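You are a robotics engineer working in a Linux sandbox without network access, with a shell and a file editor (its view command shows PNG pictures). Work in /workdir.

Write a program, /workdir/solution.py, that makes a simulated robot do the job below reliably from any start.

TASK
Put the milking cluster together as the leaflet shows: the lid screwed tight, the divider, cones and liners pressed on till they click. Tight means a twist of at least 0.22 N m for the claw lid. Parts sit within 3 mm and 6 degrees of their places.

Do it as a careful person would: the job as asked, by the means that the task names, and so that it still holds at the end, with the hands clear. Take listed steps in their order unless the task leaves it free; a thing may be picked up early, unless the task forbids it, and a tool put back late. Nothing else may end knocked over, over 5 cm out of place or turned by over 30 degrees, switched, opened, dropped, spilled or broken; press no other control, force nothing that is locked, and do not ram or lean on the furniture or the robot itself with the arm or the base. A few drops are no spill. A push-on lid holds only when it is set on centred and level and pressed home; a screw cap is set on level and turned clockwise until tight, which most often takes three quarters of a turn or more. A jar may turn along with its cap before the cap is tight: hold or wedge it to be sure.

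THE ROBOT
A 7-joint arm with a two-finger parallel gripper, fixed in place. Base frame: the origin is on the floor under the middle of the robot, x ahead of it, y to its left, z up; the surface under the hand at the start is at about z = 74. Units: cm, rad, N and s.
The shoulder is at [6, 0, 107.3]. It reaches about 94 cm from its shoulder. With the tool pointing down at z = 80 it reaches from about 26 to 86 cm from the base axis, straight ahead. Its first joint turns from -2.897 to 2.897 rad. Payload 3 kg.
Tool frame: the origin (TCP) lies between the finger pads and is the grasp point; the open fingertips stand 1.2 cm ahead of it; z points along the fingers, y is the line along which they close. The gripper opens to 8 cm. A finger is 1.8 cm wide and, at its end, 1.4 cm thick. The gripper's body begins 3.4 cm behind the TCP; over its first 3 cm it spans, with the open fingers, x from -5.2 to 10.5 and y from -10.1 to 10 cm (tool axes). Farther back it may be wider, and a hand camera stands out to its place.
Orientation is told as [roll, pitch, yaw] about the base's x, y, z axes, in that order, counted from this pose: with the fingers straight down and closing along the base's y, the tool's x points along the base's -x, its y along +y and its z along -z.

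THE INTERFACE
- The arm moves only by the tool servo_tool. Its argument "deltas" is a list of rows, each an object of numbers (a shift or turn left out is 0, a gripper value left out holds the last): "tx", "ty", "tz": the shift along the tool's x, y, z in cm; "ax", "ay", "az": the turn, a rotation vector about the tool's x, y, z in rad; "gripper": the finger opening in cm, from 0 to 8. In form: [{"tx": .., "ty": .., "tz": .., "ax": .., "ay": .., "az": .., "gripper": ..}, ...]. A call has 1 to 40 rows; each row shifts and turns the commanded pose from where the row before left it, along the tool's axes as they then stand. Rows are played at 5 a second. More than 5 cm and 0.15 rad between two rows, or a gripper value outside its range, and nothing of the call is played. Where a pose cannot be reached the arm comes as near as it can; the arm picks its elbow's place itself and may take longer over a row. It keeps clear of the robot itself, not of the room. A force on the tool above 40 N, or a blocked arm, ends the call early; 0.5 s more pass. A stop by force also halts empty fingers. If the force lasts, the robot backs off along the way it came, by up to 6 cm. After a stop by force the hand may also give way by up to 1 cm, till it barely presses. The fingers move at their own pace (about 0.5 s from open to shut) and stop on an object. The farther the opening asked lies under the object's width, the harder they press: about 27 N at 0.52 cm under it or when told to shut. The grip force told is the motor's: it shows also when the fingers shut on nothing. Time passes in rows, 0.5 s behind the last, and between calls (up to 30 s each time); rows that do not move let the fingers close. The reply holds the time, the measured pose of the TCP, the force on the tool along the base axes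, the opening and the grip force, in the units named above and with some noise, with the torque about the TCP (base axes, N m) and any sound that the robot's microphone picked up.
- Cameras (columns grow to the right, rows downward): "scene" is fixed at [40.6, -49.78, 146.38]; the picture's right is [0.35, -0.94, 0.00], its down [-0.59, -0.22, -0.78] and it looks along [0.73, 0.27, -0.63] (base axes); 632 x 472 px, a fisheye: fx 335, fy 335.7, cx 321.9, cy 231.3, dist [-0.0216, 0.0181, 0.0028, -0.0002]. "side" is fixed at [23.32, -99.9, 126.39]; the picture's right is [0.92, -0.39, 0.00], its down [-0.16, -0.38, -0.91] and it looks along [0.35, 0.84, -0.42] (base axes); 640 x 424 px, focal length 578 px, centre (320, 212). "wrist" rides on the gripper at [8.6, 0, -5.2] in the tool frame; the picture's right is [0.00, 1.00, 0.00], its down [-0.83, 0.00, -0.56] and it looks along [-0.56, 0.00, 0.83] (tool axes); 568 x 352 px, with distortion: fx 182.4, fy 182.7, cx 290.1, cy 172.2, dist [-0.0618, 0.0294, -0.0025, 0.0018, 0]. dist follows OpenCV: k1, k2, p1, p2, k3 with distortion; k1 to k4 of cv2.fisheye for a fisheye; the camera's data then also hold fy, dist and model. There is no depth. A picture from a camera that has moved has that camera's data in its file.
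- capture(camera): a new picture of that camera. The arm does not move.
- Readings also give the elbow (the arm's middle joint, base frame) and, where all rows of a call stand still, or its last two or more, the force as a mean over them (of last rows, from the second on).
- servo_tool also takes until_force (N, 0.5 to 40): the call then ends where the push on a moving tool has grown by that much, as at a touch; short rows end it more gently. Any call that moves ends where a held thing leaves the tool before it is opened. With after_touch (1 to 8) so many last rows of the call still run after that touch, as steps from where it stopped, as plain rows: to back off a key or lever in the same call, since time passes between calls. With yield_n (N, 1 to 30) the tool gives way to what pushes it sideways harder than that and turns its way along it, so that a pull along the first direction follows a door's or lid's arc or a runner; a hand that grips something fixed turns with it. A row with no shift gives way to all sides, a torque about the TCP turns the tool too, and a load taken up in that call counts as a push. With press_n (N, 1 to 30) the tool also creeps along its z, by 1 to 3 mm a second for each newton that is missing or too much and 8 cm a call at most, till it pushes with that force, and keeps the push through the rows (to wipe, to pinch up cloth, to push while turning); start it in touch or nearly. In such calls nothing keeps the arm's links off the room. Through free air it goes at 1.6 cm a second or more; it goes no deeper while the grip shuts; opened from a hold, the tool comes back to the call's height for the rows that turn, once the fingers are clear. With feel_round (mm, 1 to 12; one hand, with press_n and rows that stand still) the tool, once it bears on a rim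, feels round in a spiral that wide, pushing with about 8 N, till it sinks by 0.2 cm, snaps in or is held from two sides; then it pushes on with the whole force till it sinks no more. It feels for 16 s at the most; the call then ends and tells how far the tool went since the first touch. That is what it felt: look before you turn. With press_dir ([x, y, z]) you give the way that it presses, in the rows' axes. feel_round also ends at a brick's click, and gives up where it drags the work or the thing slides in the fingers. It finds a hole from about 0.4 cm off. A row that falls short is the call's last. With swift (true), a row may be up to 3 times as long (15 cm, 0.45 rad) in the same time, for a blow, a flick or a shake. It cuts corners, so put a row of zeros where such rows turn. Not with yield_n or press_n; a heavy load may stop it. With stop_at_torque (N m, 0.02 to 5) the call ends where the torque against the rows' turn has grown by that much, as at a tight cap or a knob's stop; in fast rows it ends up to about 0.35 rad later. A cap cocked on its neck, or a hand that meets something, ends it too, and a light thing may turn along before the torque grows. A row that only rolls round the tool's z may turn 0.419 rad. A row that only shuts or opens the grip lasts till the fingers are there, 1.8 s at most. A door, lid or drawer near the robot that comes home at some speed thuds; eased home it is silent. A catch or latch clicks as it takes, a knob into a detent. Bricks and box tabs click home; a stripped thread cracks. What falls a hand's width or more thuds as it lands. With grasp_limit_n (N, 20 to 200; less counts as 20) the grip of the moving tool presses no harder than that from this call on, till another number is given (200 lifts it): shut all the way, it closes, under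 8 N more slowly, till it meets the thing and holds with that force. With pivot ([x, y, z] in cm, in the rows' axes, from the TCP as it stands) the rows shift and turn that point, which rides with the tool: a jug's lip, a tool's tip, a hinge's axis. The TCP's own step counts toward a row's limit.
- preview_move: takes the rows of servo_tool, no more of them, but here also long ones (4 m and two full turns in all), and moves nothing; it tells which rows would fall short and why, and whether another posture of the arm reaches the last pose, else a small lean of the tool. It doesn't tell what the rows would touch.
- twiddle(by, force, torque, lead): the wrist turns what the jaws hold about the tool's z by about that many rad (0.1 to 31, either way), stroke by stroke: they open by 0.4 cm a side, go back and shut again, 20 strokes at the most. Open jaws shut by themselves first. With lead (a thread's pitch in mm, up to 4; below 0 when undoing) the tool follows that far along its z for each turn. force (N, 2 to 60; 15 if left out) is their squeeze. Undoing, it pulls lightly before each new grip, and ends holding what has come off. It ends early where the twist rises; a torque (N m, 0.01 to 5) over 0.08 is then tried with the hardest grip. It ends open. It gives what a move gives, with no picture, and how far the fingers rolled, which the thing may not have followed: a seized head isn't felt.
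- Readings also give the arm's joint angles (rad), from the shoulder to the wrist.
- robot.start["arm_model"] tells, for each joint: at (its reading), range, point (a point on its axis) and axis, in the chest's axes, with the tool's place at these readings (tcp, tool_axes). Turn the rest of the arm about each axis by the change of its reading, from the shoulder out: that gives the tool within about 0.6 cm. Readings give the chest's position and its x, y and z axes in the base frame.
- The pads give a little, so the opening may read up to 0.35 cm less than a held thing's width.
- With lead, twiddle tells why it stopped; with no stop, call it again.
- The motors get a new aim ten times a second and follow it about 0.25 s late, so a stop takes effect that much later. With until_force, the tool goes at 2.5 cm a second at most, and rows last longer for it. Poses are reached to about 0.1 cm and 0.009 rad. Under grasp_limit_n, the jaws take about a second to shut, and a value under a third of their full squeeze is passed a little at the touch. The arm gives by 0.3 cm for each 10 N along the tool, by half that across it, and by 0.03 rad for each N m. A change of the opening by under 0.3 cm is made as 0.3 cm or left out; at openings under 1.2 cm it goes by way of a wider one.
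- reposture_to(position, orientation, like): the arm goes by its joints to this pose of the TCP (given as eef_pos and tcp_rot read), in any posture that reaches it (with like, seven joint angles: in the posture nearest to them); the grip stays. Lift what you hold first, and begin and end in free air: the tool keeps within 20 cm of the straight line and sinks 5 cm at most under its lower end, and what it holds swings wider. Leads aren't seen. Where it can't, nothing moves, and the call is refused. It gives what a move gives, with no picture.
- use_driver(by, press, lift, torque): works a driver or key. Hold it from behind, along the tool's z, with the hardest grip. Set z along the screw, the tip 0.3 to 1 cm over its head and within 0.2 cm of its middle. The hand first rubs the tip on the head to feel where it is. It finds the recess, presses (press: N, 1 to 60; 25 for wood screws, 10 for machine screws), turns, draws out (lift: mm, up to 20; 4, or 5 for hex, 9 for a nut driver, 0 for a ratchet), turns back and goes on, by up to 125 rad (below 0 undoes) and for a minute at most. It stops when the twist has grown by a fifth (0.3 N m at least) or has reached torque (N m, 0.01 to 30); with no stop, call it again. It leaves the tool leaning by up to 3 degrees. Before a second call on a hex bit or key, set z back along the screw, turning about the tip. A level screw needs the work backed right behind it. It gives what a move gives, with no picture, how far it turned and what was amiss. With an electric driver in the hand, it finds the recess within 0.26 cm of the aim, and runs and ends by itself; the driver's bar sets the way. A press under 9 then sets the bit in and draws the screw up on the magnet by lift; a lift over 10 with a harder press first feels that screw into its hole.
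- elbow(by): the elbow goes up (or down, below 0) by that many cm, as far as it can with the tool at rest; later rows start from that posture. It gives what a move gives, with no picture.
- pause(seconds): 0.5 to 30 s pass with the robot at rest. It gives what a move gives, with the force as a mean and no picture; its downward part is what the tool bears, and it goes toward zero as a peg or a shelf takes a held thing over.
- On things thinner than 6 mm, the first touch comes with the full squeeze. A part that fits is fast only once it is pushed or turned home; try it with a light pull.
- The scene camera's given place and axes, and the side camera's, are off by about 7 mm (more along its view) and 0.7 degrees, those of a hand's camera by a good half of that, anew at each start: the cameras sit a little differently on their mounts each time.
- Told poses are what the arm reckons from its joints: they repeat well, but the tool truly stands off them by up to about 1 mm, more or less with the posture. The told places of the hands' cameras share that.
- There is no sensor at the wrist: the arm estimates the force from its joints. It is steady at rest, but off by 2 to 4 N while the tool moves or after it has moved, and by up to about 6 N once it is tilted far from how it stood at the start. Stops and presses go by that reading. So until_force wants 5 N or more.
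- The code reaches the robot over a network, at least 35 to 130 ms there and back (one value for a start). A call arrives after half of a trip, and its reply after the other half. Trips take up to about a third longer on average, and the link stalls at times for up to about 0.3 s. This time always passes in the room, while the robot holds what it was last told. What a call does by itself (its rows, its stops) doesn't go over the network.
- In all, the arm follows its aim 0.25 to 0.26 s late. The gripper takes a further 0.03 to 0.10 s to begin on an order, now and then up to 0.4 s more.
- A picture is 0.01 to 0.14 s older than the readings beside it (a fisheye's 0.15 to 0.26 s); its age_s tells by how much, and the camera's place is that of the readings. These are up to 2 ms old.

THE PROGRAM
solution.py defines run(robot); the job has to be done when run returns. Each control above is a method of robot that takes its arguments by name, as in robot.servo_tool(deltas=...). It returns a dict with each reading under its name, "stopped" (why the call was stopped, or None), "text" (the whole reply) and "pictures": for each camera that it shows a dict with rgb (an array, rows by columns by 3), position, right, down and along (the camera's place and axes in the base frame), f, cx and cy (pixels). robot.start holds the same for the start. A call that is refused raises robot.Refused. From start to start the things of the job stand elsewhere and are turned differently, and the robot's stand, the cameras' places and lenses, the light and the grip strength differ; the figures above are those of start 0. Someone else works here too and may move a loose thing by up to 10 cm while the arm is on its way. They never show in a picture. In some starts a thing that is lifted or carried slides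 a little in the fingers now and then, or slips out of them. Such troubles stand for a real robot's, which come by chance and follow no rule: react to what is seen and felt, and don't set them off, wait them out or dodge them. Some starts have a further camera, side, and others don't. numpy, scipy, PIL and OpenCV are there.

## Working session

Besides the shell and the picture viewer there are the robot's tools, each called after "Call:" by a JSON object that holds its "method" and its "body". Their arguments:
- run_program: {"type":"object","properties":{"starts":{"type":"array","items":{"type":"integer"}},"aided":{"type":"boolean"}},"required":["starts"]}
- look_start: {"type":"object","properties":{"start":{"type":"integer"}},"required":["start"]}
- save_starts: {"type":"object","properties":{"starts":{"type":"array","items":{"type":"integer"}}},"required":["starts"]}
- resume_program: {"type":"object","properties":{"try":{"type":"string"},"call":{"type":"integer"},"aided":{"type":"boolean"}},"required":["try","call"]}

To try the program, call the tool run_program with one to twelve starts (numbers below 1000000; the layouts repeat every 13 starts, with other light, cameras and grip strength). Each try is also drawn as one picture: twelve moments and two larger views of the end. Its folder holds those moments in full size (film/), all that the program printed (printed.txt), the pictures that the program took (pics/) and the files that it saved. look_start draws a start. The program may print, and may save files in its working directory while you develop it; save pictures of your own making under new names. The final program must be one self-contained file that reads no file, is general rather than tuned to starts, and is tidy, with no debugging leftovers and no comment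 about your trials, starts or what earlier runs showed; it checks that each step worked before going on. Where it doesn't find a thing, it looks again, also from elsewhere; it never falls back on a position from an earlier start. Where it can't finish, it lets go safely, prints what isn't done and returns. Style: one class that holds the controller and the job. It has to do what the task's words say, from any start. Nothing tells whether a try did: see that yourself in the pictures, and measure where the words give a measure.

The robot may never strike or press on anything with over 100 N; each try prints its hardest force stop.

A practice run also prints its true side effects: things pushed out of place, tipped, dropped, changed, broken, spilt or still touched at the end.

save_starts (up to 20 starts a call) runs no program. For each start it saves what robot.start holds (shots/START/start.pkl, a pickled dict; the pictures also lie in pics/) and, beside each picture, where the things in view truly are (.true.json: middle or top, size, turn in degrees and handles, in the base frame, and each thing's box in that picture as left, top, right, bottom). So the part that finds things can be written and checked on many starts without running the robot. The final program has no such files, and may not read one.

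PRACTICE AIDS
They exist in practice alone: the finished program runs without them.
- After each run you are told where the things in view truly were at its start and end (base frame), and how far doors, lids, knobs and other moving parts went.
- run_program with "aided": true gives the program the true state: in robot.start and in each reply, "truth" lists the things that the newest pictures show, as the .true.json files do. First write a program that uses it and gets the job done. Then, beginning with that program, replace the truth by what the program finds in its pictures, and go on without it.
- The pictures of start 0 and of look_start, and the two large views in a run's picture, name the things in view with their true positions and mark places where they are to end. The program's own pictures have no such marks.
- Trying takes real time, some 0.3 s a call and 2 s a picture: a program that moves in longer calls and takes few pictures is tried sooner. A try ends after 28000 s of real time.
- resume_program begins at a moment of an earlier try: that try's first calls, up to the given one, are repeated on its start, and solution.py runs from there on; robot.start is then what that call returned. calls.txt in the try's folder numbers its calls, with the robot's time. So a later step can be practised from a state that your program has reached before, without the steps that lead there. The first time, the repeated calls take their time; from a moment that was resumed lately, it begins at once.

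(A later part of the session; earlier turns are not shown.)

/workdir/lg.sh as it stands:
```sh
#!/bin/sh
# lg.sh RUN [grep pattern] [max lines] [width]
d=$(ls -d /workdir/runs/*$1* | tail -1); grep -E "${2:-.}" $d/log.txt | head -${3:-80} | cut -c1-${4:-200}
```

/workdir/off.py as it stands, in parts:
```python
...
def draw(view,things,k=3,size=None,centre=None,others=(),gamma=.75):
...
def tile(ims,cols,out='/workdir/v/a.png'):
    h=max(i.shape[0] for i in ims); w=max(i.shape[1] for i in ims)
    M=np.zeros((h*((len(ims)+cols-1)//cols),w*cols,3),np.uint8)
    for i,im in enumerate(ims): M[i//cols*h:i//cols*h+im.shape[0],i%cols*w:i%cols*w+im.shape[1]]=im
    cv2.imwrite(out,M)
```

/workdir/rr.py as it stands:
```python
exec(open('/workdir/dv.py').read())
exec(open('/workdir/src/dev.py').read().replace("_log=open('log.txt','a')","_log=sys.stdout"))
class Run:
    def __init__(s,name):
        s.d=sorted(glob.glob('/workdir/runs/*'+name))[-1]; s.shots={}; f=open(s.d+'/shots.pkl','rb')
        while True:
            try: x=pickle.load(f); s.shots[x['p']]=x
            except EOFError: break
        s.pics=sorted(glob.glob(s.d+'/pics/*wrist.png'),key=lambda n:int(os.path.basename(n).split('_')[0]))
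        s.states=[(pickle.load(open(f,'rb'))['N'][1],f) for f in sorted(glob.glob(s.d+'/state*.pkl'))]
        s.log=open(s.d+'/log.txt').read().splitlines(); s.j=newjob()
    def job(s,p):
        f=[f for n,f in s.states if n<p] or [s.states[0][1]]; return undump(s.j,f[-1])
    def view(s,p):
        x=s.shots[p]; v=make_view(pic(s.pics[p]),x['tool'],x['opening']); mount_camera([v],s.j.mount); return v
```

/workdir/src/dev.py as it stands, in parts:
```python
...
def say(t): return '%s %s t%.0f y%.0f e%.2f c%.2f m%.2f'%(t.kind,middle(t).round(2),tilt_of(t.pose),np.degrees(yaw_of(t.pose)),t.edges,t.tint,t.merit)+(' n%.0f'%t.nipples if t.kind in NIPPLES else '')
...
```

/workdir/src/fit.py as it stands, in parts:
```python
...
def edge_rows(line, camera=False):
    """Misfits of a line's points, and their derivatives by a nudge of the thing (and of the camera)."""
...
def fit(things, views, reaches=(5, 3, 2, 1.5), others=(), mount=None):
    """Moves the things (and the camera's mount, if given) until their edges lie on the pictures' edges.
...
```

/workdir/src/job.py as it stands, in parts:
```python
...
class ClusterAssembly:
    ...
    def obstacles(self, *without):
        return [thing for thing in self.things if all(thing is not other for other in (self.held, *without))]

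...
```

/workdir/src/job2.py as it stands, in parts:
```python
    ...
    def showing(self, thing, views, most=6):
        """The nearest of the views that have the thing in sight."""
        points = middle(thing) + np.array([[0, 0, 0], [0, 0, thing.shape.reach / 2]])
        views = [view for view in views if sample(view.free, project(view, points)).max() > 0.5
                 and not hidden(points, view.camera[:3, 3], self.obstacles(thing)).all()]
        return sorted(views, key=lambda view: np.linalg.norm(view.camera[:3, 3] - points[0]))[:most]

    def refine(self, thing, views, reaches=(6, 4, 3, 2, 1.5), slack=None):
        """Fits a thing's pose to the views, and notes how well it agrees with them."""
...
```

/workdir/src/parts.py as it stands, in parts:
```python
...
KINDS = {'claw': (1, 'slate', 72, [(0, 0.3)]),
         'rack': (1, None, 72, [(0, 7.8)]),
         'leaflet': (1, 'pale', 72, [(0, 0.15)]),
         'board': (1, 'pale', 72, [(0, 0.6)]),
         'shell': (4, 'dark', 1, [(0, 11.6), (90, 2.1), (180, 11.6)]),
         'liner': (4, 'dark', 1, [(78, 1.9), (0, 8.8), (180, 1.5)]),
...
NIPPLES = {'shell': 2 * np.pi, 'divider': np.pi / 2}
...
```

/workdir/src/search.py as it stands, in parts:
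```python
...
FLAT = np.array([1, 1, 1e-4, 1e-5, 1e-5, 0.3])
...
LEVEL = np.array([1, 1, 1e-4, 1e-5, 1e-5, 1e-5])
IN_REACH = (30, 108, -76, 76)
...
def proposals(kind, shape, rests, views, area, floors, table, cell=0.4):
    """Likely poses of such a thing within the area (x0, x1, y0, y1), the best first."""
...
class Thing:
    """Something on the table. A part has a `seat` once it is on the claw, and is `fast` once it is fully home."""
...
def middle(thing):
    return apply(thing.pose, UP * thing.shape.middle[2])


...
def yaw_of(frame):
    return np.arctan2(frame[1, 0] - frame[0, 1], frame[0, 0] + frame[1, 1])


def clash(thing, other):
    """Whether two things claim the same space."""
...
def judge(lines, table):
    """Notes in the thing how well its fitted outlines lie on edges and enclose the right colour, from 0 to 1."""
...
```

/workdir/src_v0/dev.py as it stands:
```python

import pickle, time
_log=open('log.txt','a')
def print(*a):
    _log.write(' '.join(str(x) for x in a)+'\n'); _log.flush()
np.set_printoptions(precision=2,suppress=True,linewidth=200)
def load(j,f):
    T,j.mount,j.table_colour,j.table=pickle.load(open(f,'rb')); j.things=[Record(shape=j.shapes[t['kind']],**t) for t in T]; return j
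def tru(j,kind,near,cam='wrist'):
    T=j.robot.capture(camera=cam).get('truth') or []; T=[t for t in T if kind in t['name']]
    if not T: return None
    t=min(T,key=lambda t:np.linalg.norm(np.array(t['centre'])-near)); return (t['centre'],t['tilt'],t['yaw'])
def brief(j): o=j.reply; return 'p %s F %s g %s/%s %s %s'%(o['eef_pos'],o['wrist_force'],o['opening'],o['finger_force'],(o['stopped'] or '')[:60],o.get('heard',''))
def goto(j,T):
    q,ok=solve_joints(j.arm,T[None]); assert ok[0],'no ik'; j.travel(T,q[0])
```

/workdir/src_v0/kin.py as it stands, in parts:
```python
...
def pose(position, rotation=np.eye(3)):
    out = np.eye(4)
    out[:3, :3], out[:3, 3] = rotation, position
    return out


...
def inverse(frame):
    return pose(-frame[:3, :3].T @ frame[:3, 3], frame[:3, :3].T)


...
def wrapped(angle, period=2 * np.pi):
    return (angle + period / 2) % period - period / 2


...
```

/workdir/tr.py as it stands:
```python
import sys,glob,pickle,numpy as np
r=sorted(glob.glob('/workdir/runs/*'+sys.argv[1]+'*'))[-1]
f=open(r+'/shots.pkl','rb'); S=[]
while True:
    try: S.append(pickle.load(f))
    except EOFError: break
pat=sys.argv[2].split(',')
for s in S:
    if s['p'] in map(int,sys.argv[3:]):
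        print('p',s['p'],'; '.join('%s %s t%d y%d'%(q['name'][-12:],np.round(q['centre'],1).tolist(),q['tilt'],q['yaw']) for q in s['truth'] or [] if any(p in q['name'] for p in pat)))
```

View /workdir/v/a.png

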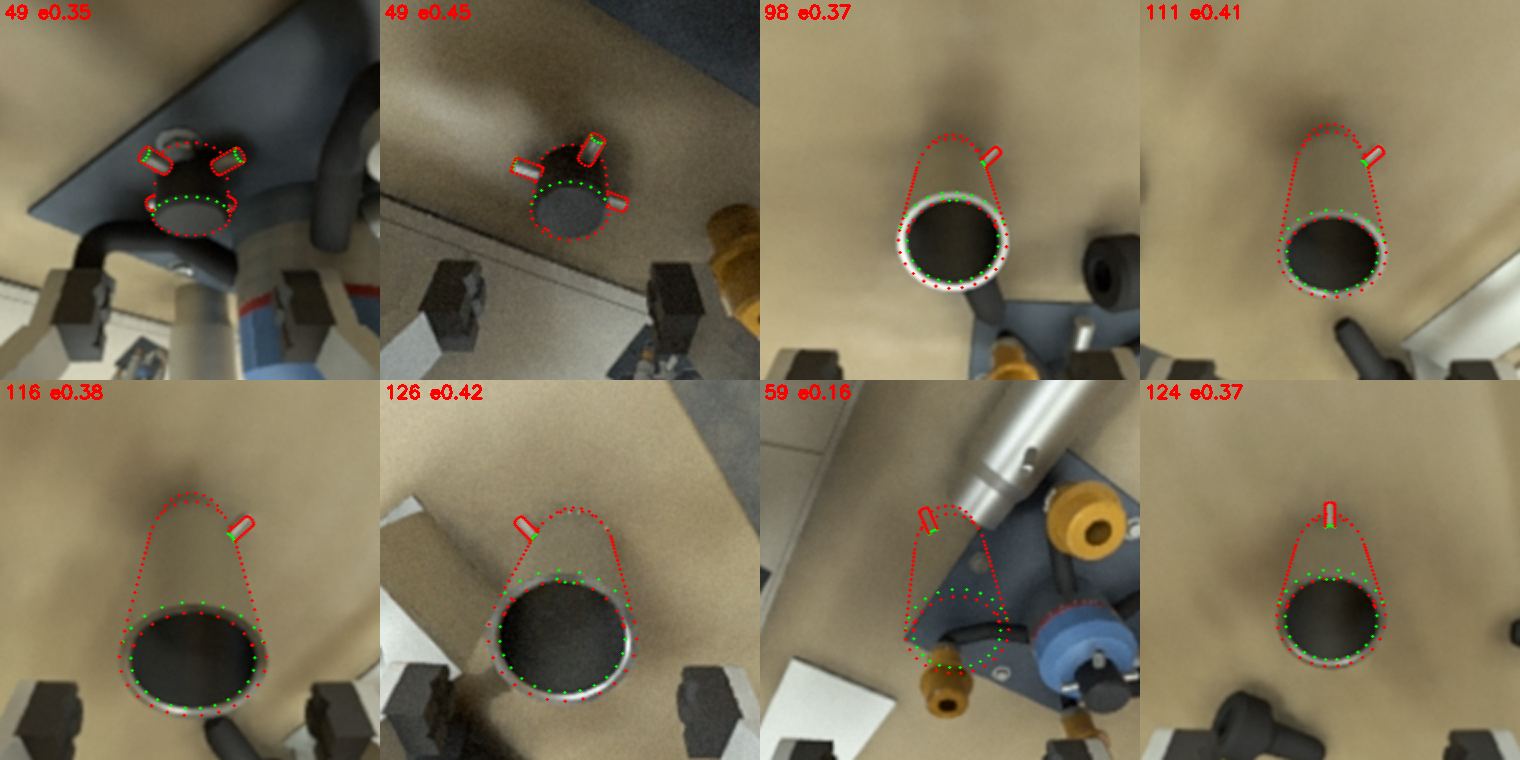

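```bash
cd /workdir && cat > t2.py <<'E'
exec(open('rr.py').read())
import re,collections
rng=np.random.default_rng(0); D=collections.defaultdict(list)
def scores(j,t,v):
    t.slack=LEVEL if t.kind=='ball' else FLAT
    L=fit([t],[v],(10,6,4,3,2,1.5),j.obstacles(t0)); judge(L,j.table_colour); l=L[0]
    a=np.minimum(2*l.clear,1)*(np.abs(edge_rows(l)[0])<0.9)
    m=(l.points[:,2]>11.7)&(np.hypot(*l.points[:,:2].T)<1.9) if t.kind=='shell' else l.nipple&l.rim if t.kind=='divider' else ~l.rim
    return t.edges,t.tint,a[m].sum()/(m.sum()+2)
for name in ('026_start26','026_start27','026_start28','026_start29','026_start31','026_start32'):
    R=Run(name)
    for line in R.log:
        m=re.match(r' *\d+ c\d+ p(\d+)   track (\w+) \[([^\]]*)\].*true-est \[([^\]]*)\]',line)
        if not m: continue
        p,kind=int(m[1]),m[2]; c=np.array(m[3].split(),float); err=np.array(m[4].split(),float)
        if np.linalg.norm(err)>0.7 or kind in sys.argv[1:]: continue
        j=R.job(p); v=R.view(p); t0=min((t for t in j.things if t.kind==kind),key=lambda t:np.linalg.norm(middle(t)-c))
        t=Thing(kind,t0.shape,t0.pose); D[kind,1].append(scores(j,t,v))
        a=rng.uniform(0,6.3); t=Thing(kind,t0.shape,pose(np.array([np.cos(a),np.sin(a),0])*(t0.shape.reach*.6+3.5))@t0.pose); D[kind,0].append(scores(j,t,v))
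for (k,y),S in sorted(D.items()):
    S=np.array(S); q=(0,5,50) if y else (50,95,100)
    sys.stdout.write('%s %d n%d e%s c%s x%s\n'%(k,y,len(S),*[np.percentile(S[:,i],q).round(2) for i in range(3)]))
E
python3 t2.py
```

```text
ball 0 n12 e[0.05 0.31 0.33] c[0. 0. 0.] x[0. 0. 0.]
ball 1 n12 e[0.67 0.73 0.85] c[0.73 0.81 0.96] x[0. 0. 0.]
cone 0 n53 e[0.06 0.16 0.2 ] c[0.   0.14 0.27] x[0.01 0.18 0.21]
cone 1 n53 e[0.6  0.62 0.71] c[0.15 0.25 0.87] x[0.49 0.53 0.66]
divider 0 n22 e[0.08 0.39 0.48] c[0.01 0.51 0.54] x[0.11 0.42 0.43]
divider 1 n22 e[0.23 0.35 0.5 ] c[0.54 0.59 0.87] x[0.33 0.41 0.63]
lid 0 n14 e[0.06 0.15 0.15] c[0.06 0.19 0.2 ] x[0.05 0.33 0.35]
lid 1 n14 e[0.58 0.59 0.71] c[0.41 0.42 0.71] x[0.   0.4  0.67]
liner 0 n60 e[0.09 0.24 0.57] c[0.14 0.58 0.9 ] x[0.05 0.34 0.45]
liner 1 n60 e[0.44 0.65 0.83] c[0.86 0.91 0.98] x[0.08 0.24 0.43]
seal 0 n12 e[0.1  0.13 0.13] c[0.08 0.13 0.13] x[0.09 0.15 0.16]
seal 1 n12 e[0.6  0.6  0.75] c[0.83 0.84 0.93] x[0.68 0.7  0.82]
shell 0 n59 e[0.05 0.19 0.25] c[0.05 0.19 0.25] x[0.09 0.25 0.29]
shell 1 n59 e[0.37 0.38 0.64] c[0.37 0.38 0.64] x[0.54 0.61 0.88]
```

```bash
cd /workdir && ./lg.sh 026_start28 . 3000 170 | awk '$1>=200 && $1<=400' | grep -v push | grep -E 'plan|lifted|gripped|lowered|inspect' | head -14; python3 tr.py 026_start28 shell 33 34 35 | cut -c1-60; ./lg.sh 026_start32 . 3000 170 | awk '($1>=1660 && $1<=1705)||($1>=870&&$1<=900)' | grep -v push | head -14
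```

```text
 203 c129 p24   gripped p [75.08, 39.71, 76.53] F [-0.6, -1.4, -0.2] g 0.39/30.9  
 205 c130 p24   lifted [0. 0. 8.] p [75.07, 39.72, 84.47] F [-0.4, -0.1, -1.0] g 0.39/31.2  
 225 c145 p25   lowered 0.07 p [64.54, 0.56, 80.85] F [-0.2, -0.9, 0.5] g 0.39/30.7   | true-est [-0.06  0.06 -0.02] tilt 0 yaw -61
 253 c167 p28   inspect seal [66.89  2.04 79.11] t4 y120 e0.62 c0.90 m1.34 [-0.04 -0.05  0.41] | true-est [ 0.11 -0.04  0.29] tilt 5 yaw -59
 302 c206 p31   inspect seal [66.99  1.97 78.91] t4 y120 e0.56 c0.82 m1.34 [ 0.06 -0.11  0.21] | true-est [ 0.01  0.03 -0.21] tilt 0 yaw -59
 302 c206 p31 plan lid [77.24 12.12 76.26] t5 y-0 e0.75 c0.87 m1.18 seat cost 1.2 w6.0 d0.4 lean0 tilt5 []
 327 c228 p33   gripped p [77.25, 11.97, 75.65] F [-0.8, -1.0, -0.2] g 5.77/30.6  
 330 c229 p33   lifted [0. 0. 8.] p [77.21, 11.97, 83.64] F [1.3, 1.2, -1.2] g 5.77/30.4  
 349 c246 p34   lowered 0.70 p [66.97, 2.1, 81.0] F [-1.4, -2.0, 6.3] g 5.75/30.1   | true-est [-0.04  0.01 -0.2 ] tilt 3 yaw -136
p 33 at cup shell [78.4, 2.0, 79.9] t0 y64; at cup shell [61
p 34 at cup shell [78.4, 2.0, 79.9] t0 y64; at cup shell [61
p 35 at cup shell [77.0, -6.9, 76.7] t90 y177; at cup shell 
 873 c612 p74   lowered -0.49 p [60.58, 0.74, 81.36] F [0.1, -0.6, 0.3] g 3.04/0.0   | true-est [ 0.06 12.77  0.54] tilt 0 yaw 138
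 880 c618 p75   inspect cone [60.39  0.46 81.46] t4 y75 e0.40 c0.00 m1.08 [-0.14 -0.14  1.31] | true-est [ 0.21 12.94 -1.26] tilt 0 yaw 138
 899 c633 p78   inspect cone [60.46  0.74 79.86] t6 y75 e0.28 c0.00 m1.08 [-0.07  0.14 -0.29] | true-est [ 0.14 12.66  0.34] tilt 0 yaw 138
 899 c633 p78 TROUBLE the cone is not on its seat [60.53  0.6  78.  ] p [60.38, 0.74, 93.09] F [0.0, -0.6, -0.3] g 3.76/0.1  
1676 c1222 p151 plan liner [ 86.04 -36.56  76.08] t77 y-105 e0.90 c0.96 m1.22 spare cost 5.8 w5.2 d1.9 lean-88 tilt31 []
1684 c1227 p152   track liner [ 86.05 -36.44  76.08] t77 y-105 e0.75 c0.99 m1.22 shift 0.12 turn -0.5 | true-est [ 0.05 -0.06  0.02] tilt 77 yaw 56
1691 c1233 p153   track liner [ 86.08 -36.43  76.08] t77 y-105 e0.84 c0.98 m1.22 shift 0.03 turn 0.1 | true-est [ 0.02 -0.07  0.02] tilt 77 yaw 56
1704 c1243 p153   gripped p [84.62, -39.23, 79.45] F [-0.4, -1.4, 3.6] g 0.0/23.9 stopped in row 2: the held thing left the tool; the commanded pose is  
1704 c1243 p153 TROUBLE the fingers missed the liner [ 86.08 -36.43  76.08] p [84.62, -39.23, 79.45] F [-0.4, -1.4, 3.6] g 0.0/23.9 stopped in row 2: the held thing left 
```

```bash
cd /workdir && ./lg.sh 026_start32 . 3000 230 | awk '($1>=820&&$1<=872)' | grep -v push | grep -E 'gripped|lifted|hold|plan'; ./lg.sh 026_start31 . 3000 170 | awk '($1>=1336&&$1<=1365)' | head -5; cat > t3.py <<'E'
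exec(open('rr.py').read())
R=Run('026_start31'); ims=[]
for p in (122,138,139,140):
    j=R.job(138); v=R.view(p); t=[t for t in j.things if t.kind=='rack'][0]
    ims.append(draw(v,[t],1.35,others=j.obstacles(t),gamma=1))
tile(ims,2)
E
python3 t3.py
```

```text
 844 c587 p73   gripped p [55.77, 27.57, 77.9] F [0.6, 0.6, 0.1] g 3.04/0.3 stopped in row 1: the force on the tool passed its limit at 40 N (the  
 846 c588 p73   lifted [0. 0. 8.] p [55.74, 27.6, 85.89] F [0.5, -0.5, -0.5] g 3.04/0.0  
 857 c597 p74   hold cone e0.35 [ 0.34  0.05 -0.51] across 0.15 [-1.5 -2.4 -0.5] | true-est [ 0.02 12.76 -3.55] tilt 0 yaw 138
1336 c1050 p121   inspect liner [60.52 -1.36 90.02] t2 y45 e0.91 c0.98 m1.30 [-0.1   0.17 -0.13] | true-est [ 0.08 -0.24  0.18] tilt 0 yaw -111
1336 c1050 p121 plan liner [ 83.94 -45.61  76.11] t77 y67 e0.85 c0.92 m1.15 spare cost 6.9 w5.9 d1.6 lean80 tilt41 ['rack']
1336 c1050 p121 clear rack [ 76.35 -43.03  77.98] t0 y-1 e0.62 c0.62 m0.79
1336 c1050 p121 rack [ 76.35 -43.03  74.  ] [ 61.35 -42.89  74.  ] [0.  2.5 8.1]
1353 c1057 p121   gripped p [76.33, -40.48, 82.09] F [-3.1, -0.4, -0.7] g 7.0/35.8  
```

View /workdir/v/a.png

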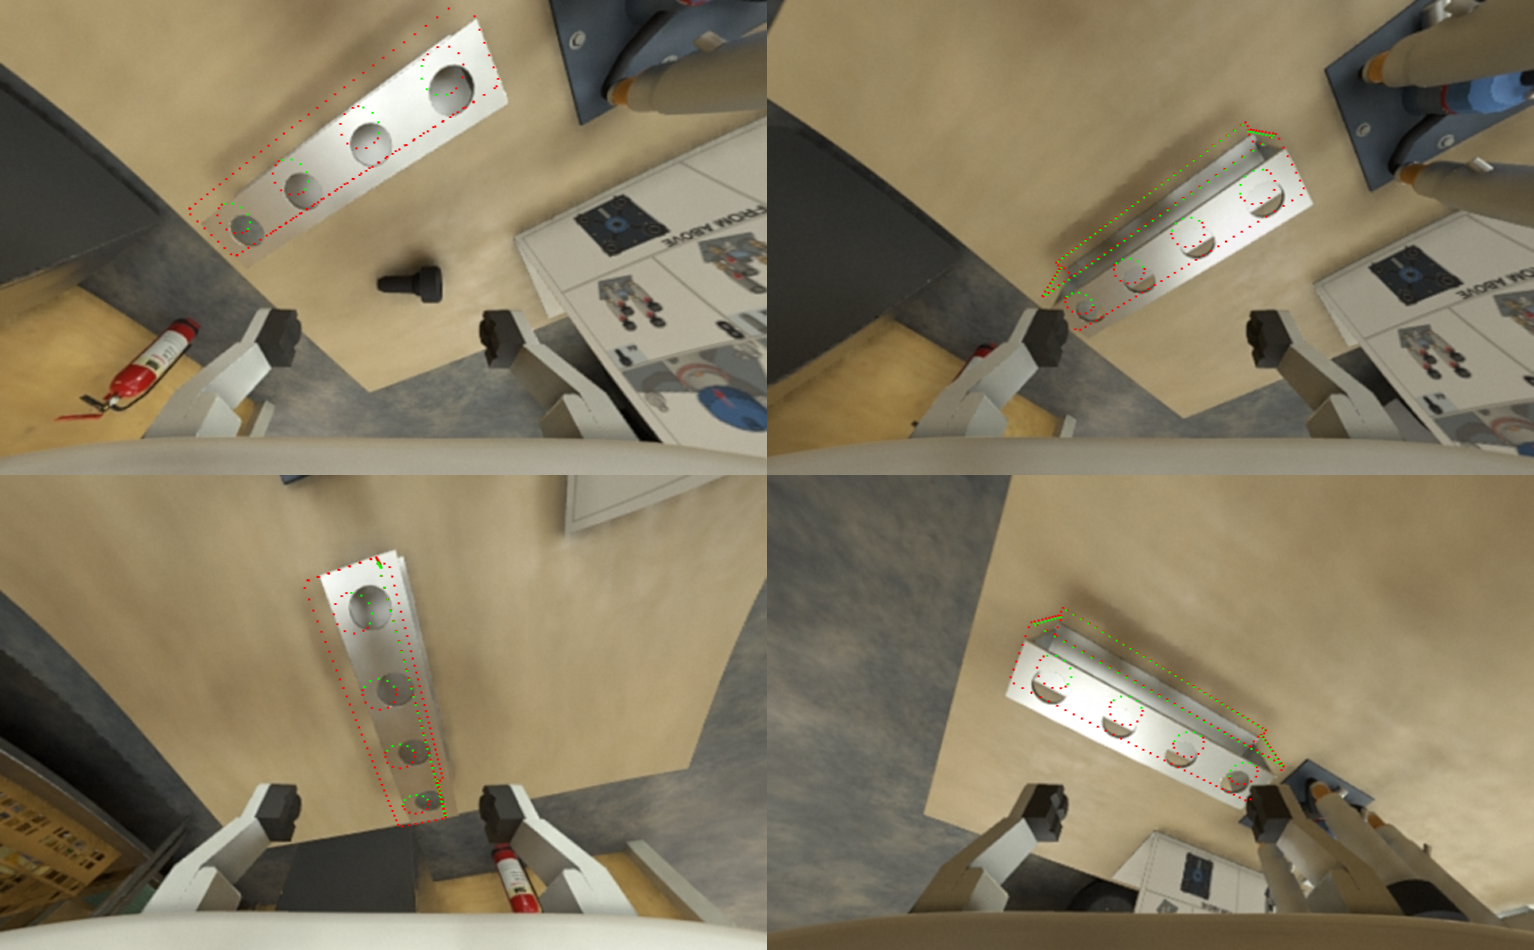

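```bash
cd /workdir && cat > t4.py <<'E'
exec(open('rr.py').read())
R=Run('026_start28'); j=R.job(116); V=[R.view(p) for p in range(116,134)]
for area,views in (((49,85,-16,20),V[:3]),(IN_REACH,V[3:])):
    P=proposals('shell',j.shapes['shell'],KINDS['shell'][3],views,area,[74.],j.table_colour); n=0
    for k,(s,w) in enumerate(P):
        t=Thing('shell',j.shapes['shell'],w)
        if any(clash(t,o) for o in j.things): c=1
        else: c=0; n+=1
        if np.linalg.norm(middle(t)-(77,-6.9,76.7))<4:
            m=middle(t).round(1); j.refine(t,j.showing(t,views)); sys.stdout.write('%d %d clash%d s%.2f %s -> %s\n'%(k,n,c,s,m,say(t)))
    sys.stdout.write('n %d top %s\n'%(len(P),np.round([s for s,_ in P[:40:6]],2)))
import re
for name in ('026_start26','026_start27','026_start28','026_start29','026_start31','026_start32'):
    R=Run(name); o=[]
    for line in R.log:
        m=re.match(r' *\d+ c\d+ p(\d+)   hold (divider|shell).*yaw (-?\d+)',line)
        if not m: continue
        p=int(m[1]); j=R.job(p); v=R.view(p); x=R.shots[p]; t=Thing(m[2],j.shapes[m[2]],x['in_hand']); t.slack=np.array([1,.02,1,.02,.3,.3])
        v.camera=inverse(v.tool)@v.camera; fit([t],[v],(12,8,5,3,2,1.5)); f=lambda T:np.degrees(wrapped(yaw_of(x['tool']@T)-np.radians(int(m[3])-90),NIPPLES[m[2]]))
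        o.append('%s %.0f>%.0f'%(m[2][0],f(x['in_hand']),f(t.pose)))
    sys.stdout.write(' | '.join(o)+'\n')
E
python3 t4.py; grep -h -A4 'plan liner' runs/026_start2[679]/log.txt runs/026_start3*/log.txt | grep -E 'plan|gripped' | sed -E 's/.*(w[0-9.]+ d[0-9.]+ lean[-0-9]+).*/\1/; s/.*gripped.* g ([0-9.]+).*/g\1/' | tr '\n' ' ' | cut -c1-1100
```

```text
46 40 clash0 s0.28 [77.8 -6.8 77.2] -> shell [77.93 -6.71 77.23] t99 y90 e0.25 c0.25 m0.00 n0
53 47 clash0 s0.27 [77.8 -9.6 77.2] -> shell [78.11 -9.8  78.08] t88 y-94 e0.39 c0.39 m0.00 n0
55 49 clash0 s0.26 [75.  -6.8 77.2] -> shell [76.35 -6.77 76.25] t89 y-93 e0.00 c0.69 m0.00 n0
n 87 top [0.75 0.63 0.52 0.46 0.4  0.37 0.35]
213 203 clash0 s0.31 [78.  -7.2 77.2] -> shell [78.61 -7.09 77.43] t87 y86 e0.33 c0.33 m0.00 n0
275 265 clash0 s0.26 [74.4 -8.  77.2] -> shell [74.2  -8.16 77.3 ] t85 y86 e0.35 c0.35 m0.00 n0
n 510 top [0.67 0.56 0.52 0.5  0.47 0.46 0.45]
d 0>-2 | s 1>-4 | s 2>-4 | s -5>2 | s 85>85 | s 4>-6
d 1>-1 | s -1>-3 | s -1>-2 | s 1>-1 | s 1>-2
d -1>-1 | s -7>-1 | s -2>-2 | s 3>2
d -5>-2 | s -3>1 | s 5>-0 | s 6>-4 | s 0>0
d -2>0 | s 0>2 | s 2>-1 | s 2>3 | s -2>-1
d -6>-2 | s 1>2 | s 0>-2 | s -1>-8 | s 4>-4
w5.4 d0.0 lean32 g3.74 w5.4 d0.0 lean48 g3.65 w5.4 d0.0 lean40 g3.72 w5.4 d0.0 lean32 g3.78 w2.7 d3.1 lean88 g7.0 w2.7 d3.1 lean-88 g1.8 w5.4 d0.7 lean48 g3.7 w5.9 d1.6 lean-88 g3.74 w5.4 d0.0 lean40 g3.71 w5.4 d0.7 lean64 g3.69 w5.4 d0.0 lean48 g3.75 w2.8 d0.6 lean104 g1.85 w5.4 d0.0 lean64 g3.74 w5.4 d0.7 lean72 g3.92 w5.4 d0.7 lean56 g3.83 w5.4 d0.0 lean48 g3.78 w5.4 d0.0 lean64 g3.78 w5.4 d0.7 lean88 g3.7 w5.4 d0.7 lean-80 g3.67 w5.4 d0.0 lean48 g3.73 w5.4 d0.7 lean48 g3.68 w5.4 d0.7 lean104 g3.73 w5.4 d0.0 lean64 g3.73 w5.9 d1.6 lean80 g7.0 w5.9 d1.6 lean72 g3.65 w5.4 d0.0 lean64 g3.72 w5.4 d0.0 lean32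 g3.76 w5.4 d0.7 lean64 g3.62 w5.4 d0.0 lean32 g3.68 w5.4 d0.0 lean32 g3.66 w5.4 d0.0 lean64 g3.64 w5.4 d0.7 lean88 g7.0 w5.2 d1.9 lean-88 g0.0 
```

```bash
cd /workdir && ./lg.sh 025_start0 . 3000 175 | awk '($1>=1990&&$1<=2040)||($1>=2430&&$1<=2486)' | grep -v -E 'push|found|confirm|forget' | cut -c1-175; python3 tr.py 025_start0 shell 311 315 316| cut -c1-240
```

```text
1997 c1641 p311 plan shell [58.1  28.83 76.21] t90 y136 e0.79 c0.79 m0.96 n15 spare cost 5.1 w4.3 d0.0 lean-88 tilt6 []
2007 c1645 p312   track shell [58.2  28.85 76.21] t90 y136 e0.73 c0.73 m0.96 n15 shift 0.11 turn 0.1 | true-est [-0.09  0.16 -0.02] tilt 90 yaw -89
2010 c1649 p313   track shell [58.19 28.85 76.21] t90 y136 e0.76 c0.76 m0.96 n15 shift 0.02 turn -0.1 | true-est [-0.08  0.16 -0.02] tilt 90 yaw -89
2022 c1659 p313   gripped p [53.77, 28.81, 76.2] F [-1.2, 0.6, 0.5] g 4.16/26.8  
2024 c1660 p313   lifted [0. 0. 8.] p [53.78, 28.74, 84.22] F [-2.0, 0.0, -1.2] g 4.16/26.9  
2029 c1665 p314   hold shell e0.63 [-0.32 -0.04  0.01] across 0.09 [ 0.  -0.6  0.4] | true-est [-0.04 -0.06  0.06] tilt 0 yaw -38
2038 c1672 p315 TROUBLE the arm was blocked; the commanded pose is now the measured one [60.68 26.47 85.87] p [60.68, 26.47, 85.87] F [-2.0, -4.2, -1.1] g 5.27/0.0 the arm was
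2437 c2010 p399 plan shell [59.53 26.76 76.18] t93 y-30 e0.58 c0.58 m1.00 n5 spare cost 5.2 w4.3 d0.6 lean-88 tilt11 []
2447 c2015 p400   track shell [59.93 26.83 76.18] t93 y-31 e0.55 c0.55 m1.00 n5 shift 0.40 turn -0.6 | true-est [-0.49  0.75 -0.86] tilt 90 yaw 91
2452 c2021 p401   track shell [60.12 26.84 76.18] t93 y-31 e0.47 c0.47 m1.00 n5 shift 0.19 turn 0.6 | true-est [-0.69  0.74 -0.86] tilt 90 yaw 91
2459 c2027 p401   gripped p [55.36, 26.76, 76.47] F [-2.2, 1.1, 1.0] g 4.16/26.9  
2462 c2028 p401   lifted [0. 0. 8.] p [55.22, 26.81, 84.41] F [-1.5, 1.1, -2.5] g 4.13/27.0  
2469 c2034 p402   hold shell e0.42 [-0.06 -0.01  0.64] across 0.59 [0.1 3.2 0.2] | true-est [-0.23 -1.46  0.86] tilt 170 yaw 156
2484 c2046 p404   set down shell [61.37 20.35 79.3 ] t1 y-101 e0.55 c0.55 m1.00 n6 | true-est [-0.07 -0.01  0.6 ] tilt 180 yaw 156
2484 c2046 p404 TROUBLE the shell has not stayed where it was put [61.37 20.35 79.3 ] p [60.11, 20.08, 95.2] F [-2.3, 0.6, -0.7] g 5.24/0.0  
p 311 at cup shell [72.8, -14.3, 86.4] t0 y-90; at cup shell [72.9, -1.6, 86.4] t0 y-90; at cup shell [58.1, 29.4, 75.8] t90 y-89; at cup shell [61.9, 17.1, 75.8] t90 y104
p 315 at cup shell [72.8, -14.3, 86.4] t0 y-90; at cup shell [72.9, -1.6, 86.4] t0 y-90; at cup shell [60.9, 20.9, 79.9] t0 y-38; at cup shell [61.9, 16.8, 75.8] t90 y101
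p 316 at cup shell [72.8, -14.3, 86.4] t0 y-90; at cup shell [72.9, -1.6, 86.4] t0 y-90; at cup shell [60.9, 20.9, 79.9] t0 y-38; at cup shell [61.9, 16.8, 75.8] t90 y101
```

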